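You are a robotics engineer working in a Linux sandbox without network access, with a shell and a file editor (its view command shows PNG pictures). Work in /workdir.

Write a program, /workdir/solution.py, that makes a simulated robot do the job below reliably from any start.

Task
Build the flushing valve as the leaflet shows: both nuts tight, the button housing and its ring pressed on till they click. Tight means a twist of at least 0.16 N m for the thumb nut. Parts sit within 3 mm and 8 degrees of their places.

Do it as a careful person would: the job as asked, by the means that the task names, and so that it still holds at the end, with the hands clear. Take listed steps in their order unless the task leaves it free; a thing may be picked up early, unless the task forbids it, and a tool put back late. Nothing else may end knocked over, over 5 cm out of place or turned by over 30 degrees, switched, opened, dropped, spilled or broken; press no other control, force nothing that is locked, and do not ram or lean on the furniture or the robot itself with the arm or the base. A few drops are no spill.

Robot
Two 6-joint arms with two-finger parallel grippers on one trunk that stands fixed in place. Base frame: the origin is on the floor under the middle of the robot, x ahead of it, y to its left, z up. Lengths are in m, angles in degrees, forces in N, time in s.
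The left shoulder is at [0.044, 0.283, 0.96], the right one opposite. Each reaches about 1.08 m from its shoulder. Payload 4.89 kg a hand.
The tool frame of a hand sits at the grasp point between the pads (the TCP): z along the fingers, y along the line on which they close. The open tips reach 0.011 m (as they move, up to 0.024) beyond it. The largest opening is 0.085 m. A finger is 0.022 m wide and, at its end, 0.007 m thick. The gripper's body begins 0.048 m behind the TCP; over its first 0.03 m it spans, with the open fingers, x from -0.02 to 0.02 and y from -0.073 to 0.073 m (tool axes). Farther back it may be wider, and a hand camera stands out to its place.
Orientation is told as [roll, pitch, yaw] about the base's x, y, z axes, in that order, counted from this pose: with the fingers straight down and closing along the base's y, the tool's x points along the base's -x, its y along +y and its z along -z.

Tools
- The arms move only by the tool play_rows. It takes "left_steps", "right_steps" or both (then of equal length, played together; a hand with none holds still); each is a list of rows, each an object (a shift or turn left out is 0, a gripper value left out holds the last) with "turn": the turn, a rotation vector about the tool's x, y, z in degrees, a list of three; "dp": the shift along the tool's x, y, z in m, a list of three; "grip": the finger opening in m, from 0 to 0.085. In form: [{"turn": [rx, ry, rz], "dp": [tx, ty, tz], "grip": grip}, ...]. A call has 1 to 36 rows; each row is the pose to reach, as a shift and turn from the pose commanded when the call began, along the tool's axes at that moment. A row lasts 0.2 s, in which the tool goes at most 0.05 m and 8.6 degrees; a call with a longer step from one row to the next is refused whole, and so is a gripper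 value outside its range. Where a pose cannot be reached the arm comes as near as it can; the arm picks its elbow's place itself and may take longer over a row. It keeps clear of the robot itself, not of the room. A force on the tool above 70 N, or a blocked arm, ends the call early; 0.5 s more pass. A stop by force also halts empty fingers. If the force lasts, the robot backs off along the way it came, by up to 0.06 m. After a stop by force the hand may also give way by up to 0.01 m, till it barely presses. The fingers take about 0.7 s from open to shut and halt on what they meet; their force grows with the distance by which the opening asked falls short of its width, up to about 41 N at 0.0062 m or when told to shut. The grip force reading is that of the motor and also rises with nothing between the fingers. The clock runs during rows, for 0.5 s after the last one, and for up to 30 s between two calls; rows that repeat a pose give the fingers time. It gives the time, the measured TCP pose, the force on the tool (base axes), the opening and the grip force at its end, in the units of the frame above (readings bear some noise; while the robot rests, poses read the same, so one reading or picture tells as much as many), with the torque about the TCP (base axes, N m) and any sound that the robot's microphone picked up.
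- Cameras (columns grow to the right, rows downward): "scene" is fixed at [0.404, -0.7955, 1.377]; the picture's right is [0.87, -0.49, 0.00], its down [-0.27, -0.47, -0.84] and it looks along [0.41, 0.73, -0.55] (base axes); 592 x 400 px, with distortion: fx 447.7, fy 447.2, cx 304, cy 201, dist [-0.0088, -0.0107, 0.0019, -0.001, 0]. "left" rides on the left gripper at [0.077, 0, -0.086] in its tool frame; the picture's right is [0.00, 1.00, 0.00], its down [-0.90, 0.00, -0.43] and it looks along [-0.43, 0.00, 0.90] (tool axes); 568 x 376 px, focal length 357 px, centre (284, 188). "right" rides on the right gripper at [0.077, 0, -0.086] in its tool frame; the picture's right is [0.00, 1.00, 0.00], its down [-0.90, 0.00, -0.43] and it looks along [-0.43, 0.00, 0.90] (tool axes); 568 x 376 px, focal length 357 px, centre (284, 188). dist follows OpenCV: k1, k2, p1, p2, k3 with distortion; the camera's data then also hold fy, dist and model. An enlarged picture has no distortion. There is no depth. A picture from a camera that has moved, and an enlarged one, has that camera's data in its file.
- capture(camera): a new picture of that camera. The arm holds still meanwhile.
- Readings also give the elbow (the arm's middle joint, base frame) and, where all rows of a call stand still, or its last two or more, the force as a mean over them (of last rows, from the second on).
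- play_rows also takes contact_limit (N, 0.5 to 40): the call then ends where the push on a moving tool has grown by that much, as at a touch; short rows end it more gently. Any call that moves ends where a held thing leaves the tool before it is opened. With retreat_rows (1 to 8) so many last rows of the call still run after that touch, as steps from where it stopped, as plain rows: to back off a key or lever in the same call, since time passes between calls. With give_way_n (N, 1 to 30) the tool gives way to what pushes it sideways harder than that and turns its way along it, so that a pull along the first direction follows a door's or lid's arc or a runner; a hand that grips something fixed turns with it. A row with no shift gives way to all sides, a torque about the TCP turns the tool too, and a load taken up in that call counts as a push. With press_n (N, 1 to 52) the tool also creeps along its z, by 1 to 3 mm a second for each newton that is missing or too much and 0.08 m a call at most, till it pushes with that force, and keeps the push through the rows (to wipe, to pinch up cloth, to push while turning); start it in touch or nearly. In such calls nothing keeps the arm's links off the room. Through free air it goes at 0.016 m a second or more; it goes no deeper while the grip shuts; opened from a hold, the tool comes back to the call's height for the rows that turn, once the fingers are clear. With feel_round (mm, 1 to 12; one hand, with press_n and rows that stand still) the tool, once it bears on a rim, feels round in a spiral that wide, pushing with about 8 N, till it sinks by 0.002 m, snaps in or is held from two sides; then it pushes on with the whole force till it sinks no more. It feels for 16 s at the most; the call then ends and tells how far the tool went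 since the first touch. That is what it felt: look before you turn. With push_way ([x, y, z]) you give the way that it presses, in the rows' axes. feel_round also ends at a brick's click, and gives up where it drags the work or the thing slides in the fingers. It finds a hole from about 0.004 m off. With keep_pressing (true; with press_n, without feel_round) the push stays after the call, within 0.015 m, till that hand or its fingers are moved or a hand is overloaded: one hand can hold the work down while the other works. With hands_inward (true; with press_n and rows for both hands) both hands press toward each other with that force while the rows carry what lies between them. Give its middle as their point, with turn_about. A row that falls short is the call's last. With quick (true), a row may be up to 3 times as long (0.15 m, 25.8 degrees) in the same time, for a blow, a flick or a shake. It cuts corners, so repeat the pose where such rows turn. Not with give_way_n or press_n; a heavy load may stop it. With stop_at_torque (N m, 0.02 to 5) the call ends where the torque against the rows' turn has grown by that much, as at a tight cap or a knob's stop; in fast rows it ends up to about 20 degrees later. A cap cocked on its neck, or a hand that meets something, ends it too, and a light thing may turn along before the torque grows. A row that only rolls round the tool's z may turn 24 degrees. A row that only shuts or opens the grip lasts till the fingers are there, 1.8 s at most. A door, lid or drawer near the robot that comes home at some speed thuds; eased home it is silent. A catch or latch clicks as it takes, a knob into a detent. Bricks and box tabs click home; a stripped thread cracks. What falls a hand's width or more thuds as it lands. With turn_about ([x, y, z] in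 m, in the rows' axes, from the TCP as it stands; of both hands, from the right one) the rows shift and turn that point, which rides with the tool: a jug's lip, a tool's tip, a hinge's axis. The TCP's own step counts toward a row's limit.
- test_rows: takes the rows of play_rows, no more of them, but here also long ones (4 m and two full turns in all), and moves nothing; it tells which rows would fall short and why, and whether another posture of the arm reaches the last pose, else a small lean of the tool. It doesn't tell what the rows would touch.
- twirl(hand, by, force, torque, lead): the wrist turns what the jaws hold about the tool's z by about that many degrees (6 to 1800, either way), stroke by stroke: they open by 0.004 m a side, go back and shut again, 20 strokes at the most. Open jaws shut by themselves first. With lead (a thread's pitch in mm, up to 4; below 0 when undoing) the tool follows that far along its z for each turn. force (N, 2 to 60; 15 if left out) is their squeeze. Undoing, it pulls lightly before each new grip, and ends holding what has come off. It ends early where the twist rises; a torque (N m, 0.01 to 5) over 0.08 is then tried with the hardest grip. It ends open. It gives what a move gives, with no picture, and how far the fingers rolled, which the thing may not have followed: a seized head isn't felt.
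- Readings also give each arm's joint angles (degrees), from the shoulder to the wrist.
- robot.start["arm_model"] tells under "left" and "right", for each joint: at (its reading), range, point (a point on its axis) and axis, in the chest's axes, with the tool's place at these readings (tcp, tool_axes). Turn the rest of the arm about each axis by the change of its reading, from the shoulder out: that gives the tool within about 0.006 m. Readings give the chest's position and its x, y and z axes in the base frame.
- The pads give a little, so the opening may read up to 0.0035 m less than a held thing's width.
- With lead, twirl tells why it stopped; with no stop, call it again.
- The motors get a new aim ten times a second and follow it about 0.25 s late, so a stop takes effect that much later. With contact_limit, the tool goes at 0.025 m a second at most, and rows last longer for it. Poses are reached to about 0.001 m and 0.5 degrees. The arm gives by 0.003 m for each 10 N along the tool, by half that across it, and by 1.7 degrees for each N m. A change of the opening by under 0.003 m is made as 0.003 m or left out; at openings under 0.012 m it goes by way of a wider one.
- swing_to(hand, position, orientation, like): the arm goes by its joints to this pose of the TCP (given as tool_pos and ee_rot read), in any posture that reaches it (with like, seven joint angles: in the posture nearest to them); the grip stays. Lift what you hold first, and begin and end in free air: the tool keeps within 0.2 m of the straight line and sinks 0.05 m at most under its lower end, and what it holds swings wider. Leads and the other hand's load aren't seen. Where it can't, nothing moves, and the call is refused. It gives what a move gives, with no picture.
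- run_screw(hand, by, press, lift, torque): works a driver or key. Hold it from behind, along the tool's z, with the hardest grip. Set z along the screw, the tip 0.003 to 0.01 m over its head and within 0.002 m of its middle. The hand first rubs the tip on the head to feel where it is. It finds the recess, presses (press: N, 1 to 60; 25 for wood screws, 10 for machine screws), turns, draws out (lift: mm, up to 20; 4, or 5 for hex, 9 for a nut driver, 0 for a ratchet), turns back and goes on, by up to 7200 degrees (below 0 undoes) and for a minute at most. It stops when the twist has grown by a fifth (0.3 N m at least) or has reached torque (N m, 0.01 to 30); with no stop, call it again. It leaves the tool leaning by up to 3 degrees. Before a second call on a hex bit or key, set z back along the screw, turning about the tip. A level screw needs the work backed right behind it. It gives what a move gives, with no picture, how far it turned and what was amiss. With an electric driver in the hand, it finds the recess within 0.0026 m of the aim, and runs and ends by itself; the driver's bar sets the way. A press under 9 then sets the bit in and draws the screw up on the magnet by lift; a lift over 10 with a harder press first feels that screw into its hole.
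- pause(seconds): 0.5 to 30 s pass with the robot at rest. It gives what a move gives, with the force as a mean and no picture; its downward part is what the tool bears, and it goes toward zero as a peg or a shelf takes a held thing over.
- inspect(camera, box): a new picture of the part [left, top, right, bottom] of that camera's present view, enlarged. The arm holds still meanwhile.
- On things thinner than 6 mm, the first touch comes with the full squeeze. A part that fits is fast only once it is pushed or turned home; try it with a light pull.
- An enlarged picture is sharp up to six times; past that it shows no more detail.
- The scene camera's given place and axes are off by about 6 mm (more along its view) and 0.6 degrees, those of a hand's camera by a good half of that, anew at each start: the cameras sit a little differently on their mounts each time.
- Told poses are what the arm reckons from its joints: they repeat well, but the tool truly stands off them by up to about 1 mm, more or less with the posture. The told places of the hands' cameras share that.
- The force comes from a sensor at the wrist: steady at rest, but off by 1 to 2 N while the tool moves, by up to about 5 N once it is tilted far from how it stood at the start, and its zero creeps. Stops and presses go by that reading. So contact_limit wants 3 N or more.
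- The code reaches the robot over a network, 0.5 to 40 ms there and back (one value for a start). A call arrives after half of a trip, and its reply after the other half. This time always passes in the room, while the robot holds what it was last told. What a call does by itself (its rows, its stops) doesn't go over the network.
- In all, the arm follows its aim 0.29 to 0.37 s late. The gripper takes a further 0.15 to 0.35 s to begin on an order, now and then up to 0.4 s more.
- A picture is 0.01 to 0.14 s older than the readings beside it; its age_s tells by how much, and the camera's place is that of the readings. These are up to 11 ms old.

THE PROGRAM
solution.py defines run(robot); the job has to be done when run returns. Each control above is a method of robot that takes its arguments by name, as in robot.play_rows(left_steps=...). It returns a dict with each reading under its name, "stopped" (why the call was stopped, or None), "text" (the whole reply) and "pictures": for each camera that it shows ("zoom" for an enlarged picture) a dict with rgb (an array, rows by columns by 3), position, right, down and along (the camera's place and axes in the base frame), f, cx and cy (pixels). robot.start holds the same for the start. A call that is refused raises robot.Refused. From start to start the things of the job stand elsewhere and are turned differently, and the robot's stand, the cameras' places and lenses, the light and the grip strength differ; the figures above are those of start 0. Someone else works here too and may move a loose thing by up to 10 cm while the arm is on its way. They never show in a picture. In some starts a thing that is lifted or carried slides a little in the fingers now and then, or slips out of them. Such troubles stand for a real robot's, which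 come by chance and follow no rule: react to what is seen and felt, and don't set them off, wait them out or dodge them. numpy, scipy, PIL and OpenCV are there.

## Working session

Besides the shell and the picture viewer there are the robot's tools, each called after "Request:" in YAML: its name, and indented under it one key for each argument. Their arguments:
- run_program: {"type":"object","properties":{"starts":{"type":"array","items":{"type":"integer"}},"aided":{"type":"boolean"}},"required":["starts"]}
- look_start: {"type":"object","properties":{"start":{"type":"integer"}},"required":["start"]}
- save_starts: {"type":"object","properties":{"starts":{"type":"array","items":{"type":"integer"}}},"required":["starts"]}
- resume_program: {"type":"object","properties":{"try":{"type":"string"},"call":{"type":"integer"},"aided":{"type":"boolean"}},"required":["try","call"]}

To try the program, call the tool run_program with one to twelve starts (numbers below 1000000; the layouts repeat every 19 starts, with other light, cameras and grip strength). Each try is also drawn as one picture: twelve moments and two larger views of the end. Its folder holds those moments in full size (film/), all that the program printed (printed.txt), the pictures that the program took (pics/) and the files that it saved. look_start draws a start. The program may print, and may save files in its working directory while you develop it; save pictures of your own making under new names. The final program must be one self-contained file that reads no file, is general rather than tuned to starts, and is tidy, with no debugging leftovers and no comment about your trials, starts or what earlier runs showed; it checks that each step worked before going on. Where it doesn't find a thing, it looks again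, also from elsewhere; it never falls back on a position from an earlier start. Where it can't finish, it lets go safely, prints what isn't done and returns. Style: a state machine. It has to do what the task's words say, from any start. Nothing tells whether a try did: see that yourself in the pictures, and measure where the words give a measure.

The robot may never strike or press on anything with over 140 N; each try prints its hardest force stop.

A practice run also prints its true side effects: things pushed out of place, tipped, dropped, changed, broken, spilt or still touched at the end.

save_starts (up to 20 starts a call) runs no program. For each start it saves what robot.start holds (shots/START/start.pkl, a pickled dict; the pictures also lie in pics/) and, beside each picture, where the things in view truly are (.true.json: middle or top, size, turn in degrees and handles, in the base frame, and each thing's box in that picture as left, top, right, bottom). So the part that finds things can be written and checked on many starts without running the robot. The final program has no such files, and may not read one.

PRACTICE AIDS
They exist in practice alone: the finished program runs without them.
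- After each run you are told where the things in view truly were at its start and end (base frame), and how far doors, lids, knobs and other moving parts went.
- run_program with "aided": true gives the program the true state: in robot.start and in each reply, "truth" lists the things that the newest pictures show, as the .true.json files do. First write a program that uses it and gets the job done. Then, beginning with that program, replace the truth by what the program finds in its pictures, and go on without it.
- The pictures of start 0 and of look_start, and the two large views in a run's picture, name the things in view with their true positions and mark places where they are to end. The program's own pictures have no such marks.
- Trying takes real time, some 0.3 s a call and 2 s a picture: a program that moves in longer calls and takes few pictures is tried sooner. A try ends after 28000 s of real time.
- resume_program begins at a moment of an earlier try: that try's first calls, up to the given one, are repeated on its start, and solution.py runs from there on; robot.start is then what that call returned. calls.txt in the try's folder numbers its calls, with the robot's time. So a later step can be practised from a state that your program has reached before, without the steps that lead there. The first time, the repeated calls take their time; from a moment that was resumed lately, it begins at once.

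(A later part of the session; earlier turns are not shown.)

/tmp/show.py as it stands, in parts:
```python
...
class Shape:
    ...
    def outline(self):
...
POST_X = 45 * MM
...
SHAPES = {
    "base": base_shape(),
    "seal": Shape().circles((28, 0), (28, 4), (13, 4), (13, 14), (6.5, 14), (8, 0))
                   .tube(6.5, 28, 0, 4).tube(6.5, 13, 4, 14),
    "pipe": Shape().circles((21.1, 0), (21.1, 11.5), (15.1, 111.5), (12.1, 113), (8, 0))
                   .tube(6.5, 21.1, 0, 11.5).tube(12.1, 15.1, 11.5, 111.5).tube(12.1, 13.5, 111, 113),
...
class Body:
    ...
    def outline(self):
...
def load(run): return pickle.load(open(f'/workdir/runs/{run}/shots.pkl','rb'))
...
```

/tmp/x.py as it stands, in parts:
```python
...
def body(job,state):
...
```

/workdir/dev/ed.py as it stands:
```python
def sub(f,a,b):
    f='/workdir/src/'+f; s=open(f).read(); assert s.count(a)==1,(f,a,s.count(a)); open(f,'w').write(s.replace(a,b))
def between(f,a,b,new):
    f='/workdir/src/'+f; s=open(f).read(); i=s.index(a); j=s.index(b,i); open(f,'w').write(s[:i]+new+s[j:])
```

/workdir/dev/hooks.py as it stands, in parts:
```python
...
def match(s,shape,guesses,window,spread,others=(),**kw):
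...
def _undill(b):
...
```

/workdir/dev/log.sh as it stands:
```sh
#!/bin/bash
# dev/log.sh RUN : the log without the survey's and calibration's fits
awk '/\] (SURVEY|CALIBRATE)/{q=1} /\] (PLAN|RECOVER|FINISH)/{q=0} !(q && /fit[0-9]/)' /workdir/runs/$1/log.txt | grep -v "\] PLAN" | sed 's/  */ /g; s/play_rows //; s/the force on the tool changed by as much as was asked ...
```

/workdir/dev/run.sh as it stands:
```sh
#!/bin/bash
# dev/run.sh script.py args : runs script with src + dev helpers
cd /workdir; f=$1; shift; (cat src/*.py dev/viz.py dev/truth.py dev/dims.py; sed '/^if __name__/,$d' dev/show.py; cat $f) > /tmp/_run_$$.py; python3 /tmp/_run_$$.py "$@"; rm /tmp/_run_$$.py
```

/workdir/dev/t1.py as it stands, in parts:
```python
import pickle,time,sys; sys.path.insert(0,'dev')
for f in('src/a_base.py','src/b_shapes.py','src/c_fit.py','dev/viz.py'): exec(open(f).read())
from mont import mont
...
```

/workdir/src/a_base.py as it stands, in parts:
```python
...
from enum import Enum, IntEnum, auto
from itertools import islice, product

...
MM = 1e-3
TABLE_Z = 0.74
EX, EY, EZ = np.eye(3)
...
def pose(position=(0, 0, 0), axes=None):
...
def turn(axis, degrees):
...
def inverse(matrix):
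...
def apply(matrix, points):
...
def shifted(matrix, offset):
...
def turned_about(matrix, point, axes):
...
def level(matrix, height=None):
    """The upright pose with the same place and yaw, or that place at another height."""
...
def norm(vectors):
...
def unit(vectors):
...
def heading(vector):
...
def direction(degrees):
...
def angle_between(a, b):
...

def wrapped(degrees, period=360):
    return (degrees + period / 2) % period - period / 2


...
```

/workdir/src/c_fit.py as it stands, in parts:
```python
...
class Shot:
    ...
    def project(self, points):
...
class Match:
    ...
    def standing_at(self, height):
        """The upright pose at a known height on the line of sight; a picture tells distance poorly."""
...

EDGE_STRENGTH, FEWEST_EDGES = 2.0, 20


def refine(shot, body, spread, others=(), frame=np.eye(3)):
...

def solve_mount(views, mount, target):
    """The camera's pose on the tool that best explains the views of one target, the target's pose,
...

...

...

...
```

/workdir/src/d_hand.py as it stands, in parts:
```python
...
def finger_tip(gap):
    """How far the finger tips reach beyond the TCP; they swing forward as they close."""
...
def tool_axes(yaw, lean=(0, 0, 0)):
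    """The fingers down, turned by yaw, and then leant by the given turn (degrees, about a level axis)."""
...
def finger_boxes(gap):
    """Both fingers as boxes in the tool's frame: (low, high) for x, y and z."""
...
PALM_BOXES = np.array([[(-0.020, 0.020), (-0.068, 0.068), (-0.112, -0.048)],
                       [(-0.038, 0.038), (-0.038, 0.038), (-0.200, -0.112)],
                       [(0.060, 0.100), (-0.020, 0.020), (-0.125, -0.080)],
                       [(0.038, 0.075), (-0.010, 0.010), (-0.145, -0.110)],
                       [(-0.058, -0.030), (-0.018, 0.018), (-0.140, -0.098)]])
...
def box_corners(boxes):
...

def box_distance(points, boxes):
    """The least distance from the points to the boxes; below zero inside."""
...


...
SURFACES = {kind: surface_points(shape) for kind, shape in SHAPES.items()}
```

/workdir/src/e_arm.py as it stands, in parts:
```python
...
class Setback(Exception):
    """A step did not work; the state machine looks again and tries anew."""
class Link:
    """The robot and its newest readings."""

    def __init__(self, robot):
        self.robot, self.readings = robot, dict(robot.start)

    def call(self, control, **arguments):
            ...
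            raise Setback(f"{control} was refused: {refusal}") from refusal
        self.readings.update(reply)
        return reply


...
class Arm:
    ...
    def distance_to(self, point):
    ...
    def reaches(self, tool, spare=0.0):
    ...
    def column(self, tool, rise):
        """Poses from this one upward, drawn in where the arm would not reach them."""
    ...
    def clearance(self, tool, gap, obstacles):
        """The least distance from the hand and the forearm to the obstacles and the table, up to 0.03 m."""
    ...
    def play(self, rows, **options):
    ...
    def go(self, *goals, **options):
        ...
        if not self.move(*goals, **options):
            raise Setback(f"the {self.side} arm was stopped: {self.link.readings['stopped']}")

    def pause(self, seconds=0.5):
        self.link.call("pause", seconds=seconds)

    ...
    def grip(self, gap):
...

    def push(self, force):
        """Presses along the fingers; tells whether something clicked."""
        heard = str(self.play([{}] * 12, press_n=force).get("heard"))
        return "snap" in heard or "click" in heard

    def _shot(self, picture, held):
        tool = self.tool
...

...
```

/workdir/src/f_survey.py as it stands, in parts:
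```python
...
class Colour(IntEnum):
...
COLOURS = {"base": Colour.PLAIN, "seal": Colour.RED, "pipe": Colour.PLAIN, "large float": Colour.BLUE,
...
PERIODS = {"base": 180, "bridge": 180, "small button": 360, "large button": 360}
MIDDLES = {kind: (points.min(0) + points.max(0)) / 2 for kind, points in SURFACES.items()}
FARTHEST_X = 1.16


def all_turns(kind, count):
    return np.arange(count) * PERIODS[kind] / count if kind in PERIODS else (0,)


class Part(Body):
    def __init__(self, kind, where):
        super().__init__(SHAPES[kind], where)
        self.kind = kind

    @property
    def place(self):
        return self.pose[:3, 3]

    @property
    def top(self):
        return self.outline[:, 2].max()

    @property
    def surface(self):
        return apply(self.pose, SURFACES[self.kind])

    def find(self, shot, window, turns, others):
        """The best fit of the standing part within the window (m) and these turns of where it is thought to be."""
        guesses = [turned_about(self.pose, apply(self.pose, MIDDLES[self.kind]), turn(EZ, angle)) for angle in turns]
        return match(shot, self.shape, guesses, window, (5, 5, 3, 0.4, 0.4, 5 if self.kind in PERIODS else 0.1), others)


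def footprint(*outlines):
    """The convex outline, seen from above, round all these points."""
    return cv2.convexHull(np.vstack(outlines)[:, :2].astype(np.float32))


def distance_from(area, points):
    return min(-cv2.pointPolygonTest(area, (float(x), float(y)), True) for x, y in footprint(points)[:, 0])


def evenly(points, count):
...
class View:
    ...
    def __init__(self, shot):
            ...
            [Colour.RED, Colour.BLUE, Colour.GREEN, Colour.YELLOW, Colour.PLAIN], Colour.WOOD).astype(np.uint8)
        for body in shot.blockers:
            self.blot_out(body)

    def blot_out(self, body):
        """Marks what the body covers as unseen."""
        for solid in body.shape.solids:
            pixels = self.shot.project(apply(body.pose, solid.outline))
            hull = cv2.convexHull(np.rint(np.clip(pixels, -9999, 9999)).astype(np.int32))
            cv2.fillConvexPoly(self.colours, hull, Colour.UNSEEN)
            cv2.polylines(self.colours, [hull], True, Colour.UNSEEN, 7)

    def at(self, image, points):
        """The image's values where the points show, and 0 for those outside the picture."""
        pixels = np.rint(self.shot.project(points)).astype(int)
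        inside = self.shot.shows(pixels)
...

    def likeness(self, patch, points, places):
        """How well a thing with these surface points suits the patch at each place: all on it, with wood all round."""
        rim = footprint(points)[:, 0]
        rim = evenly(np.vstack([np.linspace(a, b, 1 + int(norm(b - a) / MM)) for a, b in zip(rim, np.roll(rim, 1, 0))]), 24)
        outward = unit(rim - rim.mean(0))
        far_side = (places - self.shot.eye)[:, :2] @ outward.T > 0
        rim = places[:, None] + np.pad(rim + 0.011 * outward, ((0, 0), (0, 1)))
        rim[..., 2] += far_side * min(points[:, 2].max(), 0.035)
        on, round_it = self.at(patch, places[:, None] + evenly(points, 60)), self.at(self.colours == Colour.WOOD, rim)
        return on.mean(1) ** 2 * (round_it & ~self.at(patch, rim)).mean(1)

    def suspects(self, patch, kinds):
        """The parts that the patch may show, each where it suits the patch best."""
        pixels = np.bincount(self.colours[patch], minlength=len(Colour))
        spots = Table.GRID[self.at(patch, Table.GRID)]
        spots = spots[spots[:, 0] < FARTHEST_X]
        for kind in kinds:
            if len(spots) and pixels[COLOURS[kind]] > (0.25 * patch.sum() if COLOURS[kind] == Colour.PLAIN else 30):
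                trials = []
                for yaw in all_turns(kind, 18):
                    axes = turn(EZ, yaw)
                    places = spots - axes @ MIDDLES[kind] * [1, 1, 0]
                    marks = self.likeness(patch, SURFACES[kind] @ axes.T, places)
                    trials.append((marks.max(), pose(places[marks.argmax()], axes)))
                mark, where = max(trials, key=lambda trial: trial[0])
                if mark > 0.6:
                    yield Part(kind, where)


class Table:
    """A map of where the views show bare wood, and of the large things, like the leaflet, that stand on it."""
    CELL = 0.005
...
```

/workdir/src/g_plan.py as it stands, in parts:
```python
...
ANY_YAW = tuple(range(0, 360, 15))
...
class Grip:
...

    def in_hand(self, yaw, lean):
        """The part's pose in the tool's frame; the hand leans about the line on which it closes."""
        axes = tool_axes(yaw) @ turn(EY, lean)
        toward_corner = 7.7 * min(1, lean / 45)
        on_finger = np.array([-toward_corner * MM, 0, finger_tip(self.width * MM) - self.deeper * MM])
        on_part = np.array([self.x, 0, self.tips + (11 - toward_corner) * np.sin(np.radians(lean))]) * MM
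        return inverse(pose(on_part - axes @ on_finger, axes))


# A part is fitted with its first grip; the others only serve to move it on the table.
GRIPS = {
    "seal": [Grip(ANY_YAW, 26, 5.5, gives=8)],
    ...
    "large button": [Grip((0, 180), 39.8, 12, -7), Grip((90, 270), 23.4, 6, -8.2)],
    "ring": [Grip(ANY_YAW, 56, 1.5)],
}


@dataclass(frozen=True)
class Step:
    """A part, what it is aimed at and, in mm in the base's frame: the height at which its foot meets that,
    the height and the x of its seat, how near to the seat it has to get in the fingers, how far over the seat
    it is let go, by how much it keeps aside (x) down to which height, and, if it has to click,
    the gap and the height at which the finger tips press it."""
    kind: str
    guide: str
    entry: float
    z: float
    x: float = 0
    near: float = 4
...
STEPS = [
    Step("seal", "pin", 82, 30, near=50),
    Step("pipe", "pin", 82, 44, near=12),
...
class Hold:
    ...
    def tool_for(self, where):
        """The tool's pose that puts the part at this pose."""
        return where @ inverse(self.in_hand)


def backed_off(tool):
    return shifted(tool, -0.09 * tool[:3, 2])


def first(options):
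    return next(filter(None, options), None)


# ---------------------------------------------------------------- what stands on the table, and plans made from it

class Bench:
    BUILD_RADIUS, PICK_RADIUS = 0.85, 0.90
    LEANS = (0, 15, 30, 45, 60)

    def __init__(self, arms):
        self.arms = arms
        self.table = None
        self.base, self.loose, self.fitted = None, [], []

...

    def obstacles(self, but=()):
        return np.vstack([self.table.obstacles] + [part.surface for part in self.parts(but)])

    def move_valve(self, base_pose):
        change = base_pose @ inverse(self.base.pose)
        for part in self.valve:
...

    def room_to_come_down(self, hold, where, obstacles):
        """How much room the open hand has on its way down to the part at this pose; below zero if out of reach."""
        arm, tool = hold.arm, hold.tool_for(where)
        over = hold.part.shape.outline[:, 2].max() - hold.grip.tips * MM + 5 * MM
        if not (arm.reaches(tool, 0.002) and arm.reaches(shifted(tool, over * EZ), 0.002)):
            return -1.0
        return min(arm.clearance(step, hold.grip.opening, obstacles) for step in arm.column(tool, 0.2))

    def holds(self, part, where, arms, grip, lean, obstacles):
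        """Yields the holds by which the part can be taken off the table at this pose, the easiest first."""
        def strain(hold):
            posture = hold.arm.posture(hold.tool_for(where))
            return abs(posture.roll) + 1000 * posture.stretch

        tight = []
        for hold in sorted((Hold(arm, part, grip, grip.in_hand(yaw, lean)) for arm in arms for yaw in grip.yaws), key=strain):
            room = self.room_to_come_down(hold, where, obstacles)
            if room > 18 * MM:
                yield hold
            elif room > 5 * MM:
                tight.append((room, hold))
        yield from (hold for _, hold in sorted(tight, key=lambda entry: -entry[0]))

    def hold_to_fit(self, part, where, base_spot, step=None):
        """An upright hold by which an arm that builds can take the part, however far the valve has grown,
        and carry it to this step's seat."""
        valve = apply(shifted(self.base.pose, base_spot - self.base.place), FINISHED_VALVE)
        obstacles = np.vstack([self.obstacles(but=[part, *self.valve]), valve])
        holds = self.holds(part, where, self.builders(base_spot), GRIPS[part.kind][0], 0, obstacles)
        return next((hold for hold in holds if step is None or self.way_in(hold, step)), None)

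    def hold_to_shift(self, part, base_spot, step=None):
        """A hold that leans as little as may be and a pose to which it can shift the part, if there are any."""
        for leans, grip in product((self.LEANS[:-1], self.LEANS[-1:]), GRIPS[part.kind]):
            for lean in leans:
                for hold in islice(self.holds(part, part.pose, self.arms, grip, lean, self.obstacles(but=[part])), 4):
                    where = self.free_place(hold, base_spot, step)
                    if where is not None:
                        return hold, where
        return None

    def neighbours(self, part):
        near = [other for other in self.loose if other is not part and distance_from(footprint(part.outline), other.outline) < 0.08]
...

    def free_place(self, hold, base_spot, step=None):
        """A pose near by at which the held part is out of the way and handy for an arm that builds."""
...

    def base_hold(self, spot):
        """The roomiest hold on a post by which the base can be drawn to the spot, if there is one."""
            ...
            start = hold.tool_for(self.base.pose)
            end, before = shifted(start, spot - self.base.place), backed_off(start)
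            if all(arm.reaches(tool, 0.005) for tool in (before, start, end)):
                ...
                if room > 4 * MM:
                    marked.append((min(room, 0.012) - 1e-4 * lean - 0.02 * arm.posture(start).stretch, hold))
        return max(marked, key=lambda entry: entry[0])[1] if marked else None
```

View /tmp/m.png

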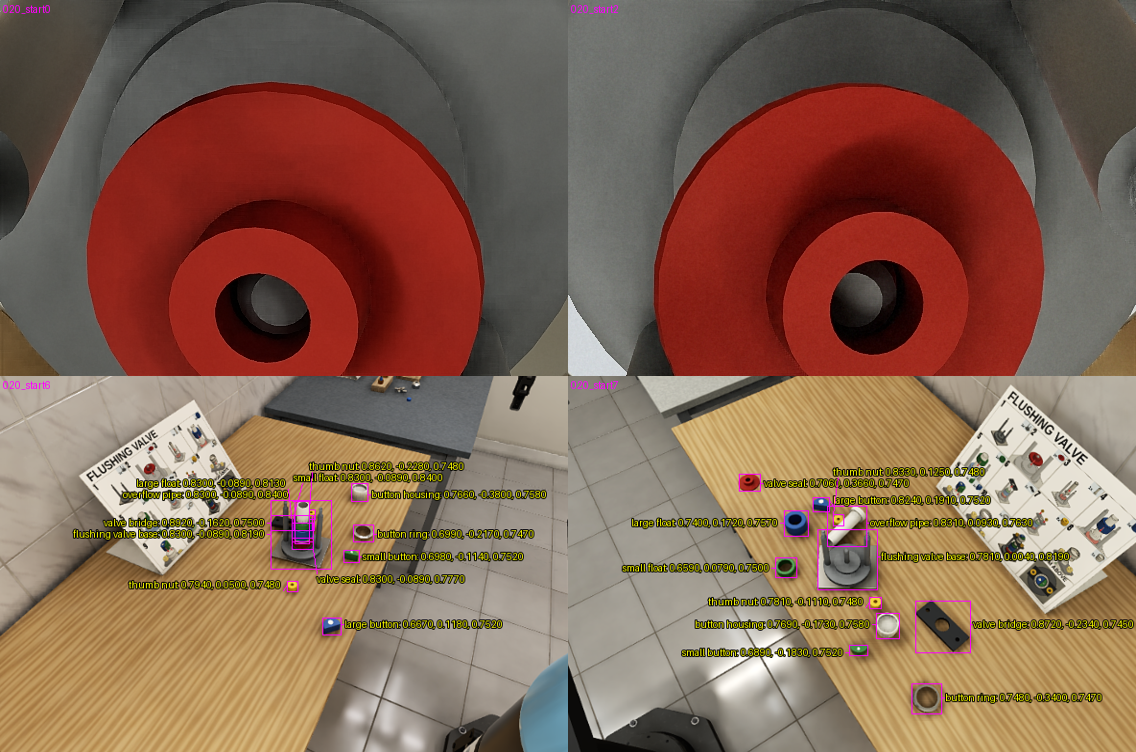

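```bash
cd /workdir
cat > /tmp/k.py <<'E'
import re
exec(open('/workdir/dev/hooks.py').read())
for run,end in (('017_start4',(772.4,-27.8,156)),('020_start0',(756,45,19)),('020_start2',(755,-63,32)),('020_start8',(786,12,143)),('020_start7',(781,4,-34)),('020_start5',(892,-279,-108))):
    K=_pk.load(open(f'/workdir/runs/{run}/kept.pkl','rb'))
    for c in K:
        job,st,_=_undill(K[c])
        if st is State.DRAW_BASE:
            b=job.bench.base; post=b.pose[:3,0]*np.sign(job.hold.grip.x); sh=job.base_spot-b.place
            p0=wrapped(heading(post)-heading(sh)); d=wrapped(end[2]-heading(b.pose[:3,0]),180); p1=p0+d
            print(run,c,'s',round(norm(sh[:2])/MM),'phi0',round(p0),'phi1',round(p1),'k',np.log(np.tan(np.radians(p0/2))/np.tan(np.radians(p1/2)))/norm(sh[:2]),'lean',angle_between(job.hold.in_hand[:3,2],-EZ).round())
E
dev/run.sh /tmp/k.py 2>&1 | tail; python3 - <<'E'
import re,glob,collections
D=collections.defaultdict(list)
for f in glob.glob('/workdir/runs/020*/log.txt'):
    st='';grp=collections.defaultdict(list)
    for l in open(f):
        h,b=l.split('] ',1)
        if re.match(r'[A-Z_]{3,}\b',b): st=b.split()[0]
        m=re.search(r'fit\d+ (.*) sup (\S+)',b)
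        if m and st=='SURVEY': grp[h].append((float(m.group(2)),m.group(1)))
    for g in grp.values():
        g.sort(reverse=True); D[g[0][1]].append(g[0][0])
        for s,k in g[1:]: D['second'].append(s)
for k,v in D.items(): print(k,len(v),sorted(v)[:9] if k!='second' else sorted(v)[-9:])
E
dev/log.sh 020_start1 170 | grep -A16 -m1 "PICK bridge" | grep -v grip;  dev/log.sh 020_start1 170 | grep -A22 -m1 "INSERT bridge" | tail -18| grep -v grip
```

```text
017_start4 94 s 205 phi0 1 phi1 5 k -9.991930827349185 lean 60.0
020_start0 144 s 222 phi0 -92 phi1 -40 k 4.740449006942151 lean 30.0
020_start0 249 s 30 phi0 24 phi1 18 k 9.84183302942313 lean 60.0
020_start2 110 s 197 phi0 89 phi1 26 k 7.348723560012822 lean 60.0
020_start2 214 s 43 phi0 55 phi1 47 k 4.254301909127041 lean 60.0
020_start8 135 s 111 phi0 -97 phi1 -52 k 7.496181449583713 lean 60.0
020_start8 150 s 29 phi0 -65 phi1 -54 k 8.088151256809974 lean 60.0
020_start7 141 s 144 phi0 -1 phi1 -3 k -5.743073075596584 lean 60.0
020_start5 69 s 24 phi0 48 phi1 39 k 9.557014543594047 lean 60.0
small float 17 [0.84, 0.84, 0.86, 0.89, 0.9, 0.91, 0.91, 0.91, 0.91]
second 143 [0.55, 0.56, 0.57, 0.58, 0.58, 0.74, 0.76, 0.84, 0.87]
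housing 24 [0.16, 0.23, 0.27, 0.33, 0.35, 0.78, 0.78, 0.8, 0.8]
pipe 16 [0.78, 0.89, 0.9, 0.9, 0.91, 0.91, 0.91, 0.91, 0.92]
bridge 21 [0.46, 0.46, 0.48, 0.52, 0.74, 0.77, 0.78, 0.78, 0.8]
nut 37 [0.86, 0.9, 0.91, 0.92, 0.92, 0.92, 0.96, 0.96, 0.97]
large float 17 [0.85, 0.85, 0.86, 0.88, 0.88, 0.9, 0.9, 0.9, 0.9]
small button 32 [0.39, 0.42, 0.44, 0.44, 0.47, 0.48, 0.49, 0.49, 0.5]
seal 15 [0.97, 0.97, 0.98, 0.98, 0.98, 0.98, 0.98, 0.98, 0.98]
large button 20 [0.48, 0.76, 0.78, 0.78, 0.79, 0.87, 0.88, 0.88, 0.89]
ring 21 [0.18, 0.23, 0.86, 0.87, 0.87, 0.88, 0.88, 0.88, 0.89]
base 24 [0.46, 0.57, 0.58, 0.64, 0.67, 0.69, 0.73, 0.74, 0.77]
[ 456.3 #320] PICK bridge right
[ 460.7 #323] fit95 bridge sup 0.96 d [ 1.5 0.7 -0.3] r [-0. -0. 0.1] at [ 908.7 -343.2 741.8]
[ 463.1 #326] fit96 bridge sup 0.96 d [ 0.2 -0.1 -0.4] r [-0. -0. 0.] at [ 908.7 -343.2 741.7]
[ 469.2 #331] AIM bridge right
[ 474.2 #334] fit97 bridge sup 0.90 d [ 0.2 -0.2 -0.3] r [-0.4 0.1 -0.2] at [ 743. -194. 918.5]
[ 474.2 #334] in hand change [-0.22 0.19 0.28] [ 0.1 -0.3 0.2] bias [-0.2 0. 0.4]
[ 474.2 #335] fit98 base sup 0.83 d [ 0.5 -0.2 0.3] r [ 0.1 -0.3 -0. ] at [ 812.2 -157.2 742.4]
[ 474.2 #335] INSERT bridge right
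[ 481.7 #341] {'contact_limit': 5} stopped= TOUCH [] F [-0.6, 0.0, -1.1] T [-0.01, -0.07, 0.0] z [0.813, -0.1573, 0.9235] gap 0.0479
[ 481.7 #341] over seat 23.91 F [-0.6 0. -1.1]
[ 481.7 #341] AIM bridge right
[ 484.4 #344] fit99 bridge sup 0.91 d [-0. 0. 0.1] r [-0.2 0.1 -0. ] at [ 743. -194.4 918.3]
[ 484.4 #344] fit99 bridge sup 0.91 d [-0. 0. 0.1] r [-0.2 0.1 -0. ] at [ 743. -194.4 918.3]
[ 484.4 #344] in hand change [ 0.01 -0.03 -0.07] [ 0.1 -0.1 0. ] bias [-0.2 0. 0.4]
[ 484.4 #345] fit100 base sup 0.84 d [ 0. -0.2 -0. ] r [ 0.1 -0.3 -0.1] at [ 812.4 -157.4 742.1]
[ 484.4 #345] INSERT bridge right
[ 491.4 #349] over seat -0.02 F [-1. -0.4 2.4]
[ 491.4 #349] CHECK bridge right
[ 496.6 #354] fit101 bridge sup 0.94 d [-0.2 0.1 -0.5] r [-0.1 -0. -0. ] at [ 812.2 -157.3 876.6]
[ 496.6 #354] seated off [-0.26 0.29 0. ]
[ 496.6 #354] -> PICK ('nut', 'right', 0) None 0.1s
[ 496.6 #354] PICK nut right
[ 501.9 #357] fit102 nut sup 0.97 d [1. 0.3 1.7] r [-0. 0. -0.] at [759.8 -23.6 741.9]
[ 504.1 #360] fit103 nut sup 0.99 d [ 0.1 -0.1 0.1] r [-0. 0. 0.] at [759.8 -23.7 742.3]
[ 510.0 #365] AIM nut right
```

```bash
cd /workdir && cp -r src /tmp/src_v1 && cat > /tmp/e.py <<'E'
from ed import *
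# ---- base
sub('a_base.py','''def wrapped(degrees''','''def tilt(matrix):
    return angle_between(matrix[:3, 2], EZ)


def wrapped(degrees''')
# ---- fit
sub('c_fit.py','''def solve_mount(''','''def climb(shot, shape, fit, others=()):
    """Tries other tilts and distances round a fit for as long as that improves it."""
    while fit.sight is not None and fit.support < 0.9:
        middle = apply(fit.pose, shape.outline.mean(0))
        guesses = [turned_about(fit.pose, middle, turn(axis, angle)) for axis in np.eye(3) for angle in (-12, -5, 5, 12)]
        guesses += [shifted(fit.pose, distance * MM * fit.sight) for distance in (-16, -8, 0, 8)]
        better = match(shot, shape, guesses, 0.005, ANY_WAY, others, tries=8)
        if better.support < fit.support + 0.03:
            break
        fit = better
    return fit


def solve_mount(''')
sub('c_fit.py','EDGE_STRENGTH, FEWEST_EDGES = 2.0, 20\n','EDGE_STRENGTH, FEWEST_EDGES = 2.0, 20\nANY_WAY = (5, 5, 5, 5, 5, 5)\n')
# ---- hand
sub('d_hand.py','''def box_distance(''','''def lowest_finger(tool, gap):
    return apply(tool, box_corners(finger_boxes(gap)))[:, 2].min()


def box_distance(''')
# ---- arm
sub('e_arm.py','''    """The robot and its newest readings."""

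    def __init__(self, robot):
        self.robot, self.readings = robot, dict(robot.start)
''','''    """The robot, its newest readings, and how many clicks it has heard."""

    def __init__(self, robot):
        self.robot, self.readings, self.clicks = robot, dict(robot.start), 0
''')
sub('e_arm.py','''        self.readings.update(reply)
''','''        self.readings.update(reply)
        self.clicks += any(sound in str(reply.get("heard")) for sound in ("snap", "click"))
''')
between('e_arm.py','    def push(self','    def _shot','''    def push(self, force):
        self.play([{}] * 12, press_n=force)

''')
sub('e_arm.py','''            raise Setback(f"the {self.side} arm was stopped: {self.link.readings['stopped']}")
''','''            raise Setback(f"the {self.side} arm was stopped: {self.link.readings['stopped']}")
        if norm((self.tool - goals[-1])[:3, 3]) > 0.01:
            raise Setback(f"the {self.side} arm fell short")
''')
# ---- survey
between('f_survey.py','MIDDLES = {','def footprint','''MIDDLES = {kind: (points.min(0) + points.max(0)) / 2 for kind, points in SURFACES.items()}
# The tilts about its own y at which a part that has fallen may lie.
TIPPED = {"base": (), "seal": (180,), "pipe": (93, 180), "large float": (90,), "small float": (90,), "bridge": (),
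          "nut": (90, 180), "housing": (85, 180), "small button": (90, -90, 180), "large button": (90, -90, 180),
          "ring": (90, 180)}
FARTHEST_X = 1.16


def resting(kind, spot, axes):
    """The pose of a part that rests on the table with these axes and its middle over the spot."""
    return pose(spot - axes @ MIDDLES[kind] * [1, 1, 0] - (SHAPES[kind].outline @ axes[2]).min() * EZ, axes)


class Part(Body):
    def __init__(self, kind, where):
        super().__init__(SHAPES[kind], where)
        self.kind = kind

    @property
    def place(self):
        return self.pose[:3, 3]

    @property
    def middle(self):
        return apply(self.pose, MIDDLES[self.kind])

    @property
    def top(self):
        return self.outline[:, 2].max()

    @property
    def foot(self):
        return self.outline[:, 2].min()

    @property
    def surface(self):
        return apply(self.pose, SURFACES[self.kind])

    @property
    def lies(self):
        return 30 < tilt(self.pose) < 150

    def turns(self, step, within=180):
        """The turns about the vertical, in steps of so many degrees, that make it look different."""
        within = min(within, 180 if self.lies else PERIODS.get(self.kind, 0) / 2)
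        return step * np.arange(-(within // step), within // step + 1)

    def find(self, shot, window, turns, others):
        """The best fit within the window (m) and these turns of where the part is thought to be."""
        guesses = [turned_about(self.pose, self.middle, turn(EZ, angle)) for angle in turns]
        standing = (5, 5, 3, 0.4, 0.4, 5 if self.kind in PERIODS else 0.1)
        return match(shot, self.shape, guesses, window, standing if tilt(self.pose) < 0.1 else ANY_WAY, others)

    def take_pose(self, fit, table_z):
        """Takes the pose of the fit, made to rest on the table if it nearly does."""
        self.pose = fit.pose
        if self.foot < table_z + 4.5 * MM:
            self.pose = shifted(self.pose, fit.sight * (table_z - self.foot) / fit.sight[2])
            if tilt(self.pose) < 2.5:
                self.pose = fit.standing_at(table_z)
        if self.lies and self.kind not in PERIODS:
            self.pose = pose(self.place, turn(EZ, heading(self.pose[:3, 2])) @ turn(EY, tilt(self.pose)))


''')
between('f_survey.py','''        for body in shot.blockers:
            self.blot_out(body)''','    def at(self, image','''        for body in shot.blockers:
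            self.blot_out(body, Colour)

    def blot_out(self, body, colours=None):
        """Marks what the body covers as unseen; what has another colour than a part may be a thing lying on it."""
        covered = np.zeros_like(self.colours)
        for solid in body.shape.solids:
            pixels = self.shot.project(apply(body.pose, solid.outline))
            hull = cv2.convexHull(np.rint(np.clip(pixels, -9999, 9999)).astype(np.int32))
            cv2.polylines(cv2.fillConvexPoly(covered, hull, 1), [hull], True, 1, 7)
        colours = colours or (Colour.WOOD, Colour.PLAIN, COLOURS[body.kind])
        self.colours[(covered > 0) & np.isin(self.colours, list(colours))] = Colour.UNSEEN

''')
between('f_survey.py','    def likeness(','class Table','''    def likeness(self, patch, points, places):
        """How well a thing with these surface points suits the patch at each place: all on it, with wood all round."""
        rim = footprint(points)[:, 0]
        rim = evenly(np.vstack([np.linspace(a, b, 1 + int(norm(b - a) / MM)) for a, b in zip(rim, np.roll(rim, 1, 0))]), 24)
        outward = unit(rim - rim.mean(0))
        far_side = (places - self.shot.eye)[:, :2] @ outward.T > 0
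        rim = places[:, None] + np.pad(rim + 0.011 * outward, ((0, 0), (0, 1)))
        rim[..., 2] += far_side * min(points[:, 2].max(), 0.035)
        on = np.where(patch, 1, 0.7 * (self.colours == Colour.UNSEEN))
        round_it = np.where(patch, 0, np.where(self.colours == Colour.WOOD, 1, 0.8))
        return self.at(on, places[:, None] + evenly(points, 60)).mean(1) ** 2 * self.at(round_it, rim).mean(1)

    def suspects(self, patch, kinds, tipped):
        """The parts that the patch may show, standing and if need be tipped, each where it suits the patch best."""
        pixels = np.bincount(self.colours[patch], minlength=len(Colour))
        spots = Table.GRID[self.at(patch, Table.GRID)]
        spots = spots[spots[:, 0] < FARTHEST_X]
        kinds = [kind for kind in kinds if pixels[COLOURS[kind]] > (0.25 * patch.sum() if COLOURS[kind] == Colour.PLAIN else 30)]
        for kind in kinds if len(spots) else ():
            for angle in (0, *TIPPED[kind]) if tipped else (0,):
                part, trials = Part(kind, pose(axes=turn(EY, angle))), []
                for yaw in part.turns(15):
                    where = resting(kind, np.zeros(3), turn(EZ, yaw) @ turn(EY, angle))
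                    marks = self.likeness(patch, apply(where, SURFACES[kind]), spots)
                    trials.append((marks.max(), shifted(where, spots[marks.argmax()])))
                mark, part.pose = max(trials, key=lambda trial: trial[0])
                if mark > 0.55:
                    yield part


''')
# ---- plan
between('g_plan.py','''    def in_hand(self, yaw, lean):''','# A part is fitted','''    def in_hand(self, yaw, lean):
        """The part's pose in the tool's frame. The hand leans about the line on which it closes,
        by over 90 degrees if it comes from the part's foot; the pads then grip with their leading corner."""
        axes, sine = tool_axes(yaw) @ turn(EY, lean), np.sin(np.radians(lean))
        corner = -7.7 * np.sin(np.radians(2 * lean))
        over_tips = corner * sine + 11 * abs(sine) * (1 if abs(lean) <= 90 else -1)
        on_finger = np.array([corner * MM, 0, finger_tip(self.width * MM) - self.deeper * MM])
        return inverse(pose(np.array([self.x, 0, self.tips + over_tips]) * MM - axes @ on_finger, axes))


''')
sub('g_plan.py','''    "ring": [Grip(ANY_YAW, 56, 1.5)],
}
''','''    "ring": [Grip(ANY_YAW, 56, 1.5)],
}
# For parts that have fallen over: the width, the stretch (z) along which it can be gripped, and the x of that.
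PINCHES = {"seal": (56, 0, 3, 0), "pipe": (30, 60, 75, 0), "large float": (54, 10, 24, 0), "small float": (46, 5, 15, 0),
           "nut": (24.5, 6, 14, 0), "housing": (49, 22, 32, 0), "ring": (56, 2, 10, 0),
           "small button": (38.5, 4, 20, 5), "large button": (39.8, 4, 20, 0)}
# Flat parts fall upright by themselves when they are let go at this tilt.
SELF_RIGHTING = {"seal": 62, "ring": 55}


def pinch(kind, lean):
    width, low, high, x = PINCHES[kind]
    return Grip((0, 180) if kind in PERIODS else ANY_YAW, width, low if abs(lean) <= 90 else high, x,
                gives=GRIPS[kind][0].gives, deeper=5)
''')
sub('g_plan.py','''    Step("seal", "pin", 82, 30, near=50),''','''    Step("seal", "pin", 82, 30, near=12),''')
sub('g_plan.py','''        return where @ inverse(self.in_hand)

''','''        return where @ inverse(self.in_hand)

    def depth(self, where):
        """How far the fingers reach down below the top of the part at this pose."""
        return Part(self.part.kind, where).top - lowest_finger(self.tool_for(where), self.grip.width * MM)

    def keep_off_table(self, where):
        """Takes the grip higher if the fingers would touch the table with the part at this pose."""
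        tool = self.tool_for(where)
        short = Part(self.part.kind, where).foot + MM - lowest_finger(tool, self.grip.width * MM)
        self.in_hand = inverse(shifted(tool, max(0, short) * EZ)) @ where
        return self

    def is_handy(self, where):
        """Whether the pads stand level and the hand over the table with the part at this pose."""
        _, across, along = self.tool_for(where)[2, :3]
        return abs(across) < 0.35 and along < -0.25

''')
between('g_plan.py','''        self.table = None
''','''        self.base, self.loose''','''        self.table = None
''')
between('g_plan.py','    def obstacles(self','    def move_valve','''    def obstacles(self, but=()):
        large = self.table.obstacles if self.table else np.zeros((0, 3))
        return np.vstack([large] + [part.surface for part in self.parts(but)])

''')
between('g_plan.py','    def room_to_come_down','    def neighbours','''    def room_to_come_down(self, hold, where, obstacles):
        """How much room the open hand has on its way down to the part at this pose; below zero if out of reach."""
        arm, tool = hold.arm, hold.tool_for(where)
        if not (hold.is_handy(where) and arm.reaches(tool, 0.002)
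                and arm.reaches(shifted(tool, (hold.depth(where) + 5 * MM) * EZ), 0.002)):
            return -1.0
        return min(arm.clearance(step, hold.grip.opening, obstacles) for step in arm.column(tool, 0.2))

    def holds(self, part, where, arms, grip, lean, obstacles):
        """Yields the holds by which the part can be taken up at this pose, the easiest first."""
        def strain(hold):
            posture = hold.arm.posture(hold.tool_for(where))
            return abs(posture.roll) + 1000 * posture.stretch

        holds = [Hold(arm, part, grip, grip.in_hand(yaw, lean)) for arm in arms for yaw in grip.yaws]
        tight = []
        for hold in sorted((hold.keep_off_table(where) for hold in holds if hold.is_handy(where)), key=strain):
            room = self.room_to_come_down(hold, where, obstacles)
            if room > 18 * MM:
                yield hold
            elif room > 4 * MM:
                tight.append((room, hold))
        yield from (hold for _, hold in sorted(tight, key=lambda entry: -entry[0]))

    def hold_to_fit(self, part, where, base_spot, step=None):
        """An upright hold by which an arm that builds can take the part and carry it to this step's seat;
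        without a step, one that it can use however far the valve has grown."""
        if tilt(where) > 30:
            return None
        obstacles = self.obstacles(but=[part])
        if step is None:
            valve = apply(shifted(self.base.pose, base_spot - self.base.place), FINISHED_VALVE)
            obstacles = np.vstack([self.obstacles(but=[part, *self.valve]), valve])
        holds = self.holds(part, where, self.builders(base_spot), GRIPS[part.kind][0], 0, obstacles)
        return next((hold for hold in holds if step is None or self.way_in(hold, step)), None)

    def standing_holds(self, part):
        """Yields holds on a standing part that lean as little as may be, each with the axes to set it down with."""
        for leans, grip in product((self.LEANS[:-1], self.LEANS[-1:]), GRIPS[part.kind]):
            for lean in leans:
                for hold in islice(self.holds(part, part.pose, self.arms, grip, lean, self.obstacles(but=[part])), 4):
                    yield hold, np.eye(3)

    def tipping_holds(self, part, where, angles):
        """Yields holds on a fallen part, each with axes at one of these tilts to set it down with."""
        obstacles = self.obstacles(but=[part])
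        for angle in angles:
            halfway = (angle + tilt(where)) / 2
            for lean in (sign * (halfway + off) for off in (10, -10, 0, 20, -20, 5, -5) for sign in (1, -1)):
                for hold in islice(self.holds(part, where, self.arms, pinch(part.kind, lean), lean, obstacles), 3):
                    axes = turn(hold.in_hand[1, :3], -np.sign(lean) * angle)
                    there = resting(part.kind, self.base.place, axes)
                    tool = hold.keep_off_table(there).tool_for(there)
                    if hold.is_handy(there) and apply(tool, box_corners(PALM_BOXES))[:, 2].min() > there[2, 3] - 0.02:
                        yield hold, axes

    def righting_holds(self, part, where):
        """Yields holds that stand a fallen part up or, if it is upside down, get it a good way there."""
        angles = (0,) if tilt(where) < 120 else (SELF_RIGHTING.get(part.kind, 90),)
        return self.tipping_holds(part, where, angles if part.kind in PINCHES else ())

    def hold_to_shift(self, part, base_spot, step=None):
        """A hold and a pose to which it can shift the part, if there are any. A fallen part is righted on the way,
        or else first brought to where that can be done."""
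        holds = self.standing_holds(part) if tilt(part.pose) <= 30 else chain(
            self.righting_holds(part, part.pose),
            self.tipping_holds(part, part.pose, [90 * round(tilt(part.pose) / 90)] * (part.kind in PINCHES)))
        for hold, axes in holds:
            where = self.free_place(hold, axes, base_spot, step)
            if where is not None:
                return hold, where
        return None

''')
between('g_plan.py','    def free_place','    def base_hold','''    def free_place(self, hold, axes, base_spot, step=None):
        """A pose near by, with these axes but for the yaw, at which the held part is out of the way
        and handy for an arm that builds."""
        part, builders = hold.part, self.builders(base_spot)
        radius = norm((apply(resting(part.kind, np.zeros(3), axes), part.shape.outline))[:, :2]).max()
        areas = [(footprint(other.outline), 0.03) for other in self.loose if other is not part]
        areas += [(self.base_way(base_spot), 0.03), (footprint(self.base.outline + base_spot - self.base.place), 0.05)]
        areas += [(footprint(part.middle[None] + np.eye(3) * MM), 0.03 - radius)]
        margin = radius + (0.03 if tilt(part.pose) < 30 else 0.09)
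        obstacles = self.obstacles(but=[part])
        spots = (spot for spot in self.table.spots(part.middle, 0.6, margin)
                 if any(arm.distance_to(spot) < self.PICK_RADIUS - 0.02 for arm in builders)
                 and hold.arm.distance_to(spot) < max(self.PICK_RADIUS, hold.arm.distance_to(part.middle))
                 and all(distance_from(area, spot[None]) > radius + berth for area, berth in areas))
        unturned = heading(hold.tool_for(part.pose)[:3, 1]) - heading(axes @ hold.in_hand[1, :3])
        for spot, yaw in product(islice(spots, 0, 200, 7), (0, 30, -30, 60, -60, 90, -90, 135, -135, 180)):
            where = resting(part.kind, spot, turn(EZ, unturned + yaw) @ axes)
            if self.room_to_come_down(hold, where, obstacles) > 0.008 and self.is_handy(part, where, base_spot, step):
                return where
        return None

    def is_handy(self, part, where, base_spot, step):
        """Whether a hand can go on with the part once it is let go at this pose."""
        if tilt(where) > 75:
            return bool(first(self.righting_holds(part, where)))
        return bool(self.hold_to_fit(part, level(where, TABLE_Z), base_spot, step))

    def post_shift(self, hold, spot):
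        """How far to draw the held post to get the base to the spot; the base swings round behind it."""
        post = self.base.pose[:3, 0] * hold.grip.x * MM
        way = shift = (spot - self.base.place) * [1, 1, 0]
        for _ in range(3):
            off = np.radians(wrapped(heading(post) - heading(shift)))
            off = 2 * np.arctan(np.tan(off / 2) * np.exp(-norm(shift) / self.SWING_LENGTH))
            shift = way + POST_X * direction(heading(shift) + np.degrees(off)) - post
        return shift

''')
sub('g_plan.py','''    LEANS = (0, 15, 30, 45, 60)
''','''    LEANS = (0, 15, 30, 45, 60)
    SWING_LENGTH = 0.135
''')
sub('g_plan.py','end, before = shifted(start, spot - self.base.place), backed_off(start)','end, before = shifted(start, self.post_shift(hold, spot)), backed_off(start)')
sub('g_plan.py','''                    marked.append((min(room, 0.012) - 1e-4 * lean - 0.02 * arm.posture(start).stretch, hold))''','''                    leading = unit(spot - self.base.place) @ self.base.pose[:3, 0] * np.sign(x)
                    marked.append((min(room, 0.012) + 0.005 * leading - 1e-4 * lean - 0.02 * arm.posture(start).stretch, hold))''')
sub('a_base.py','import islice, product','import chain, islice, product')
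E
PYTHONPATH=dev python3 /tmp/e.py
```

```text
(no output)
```

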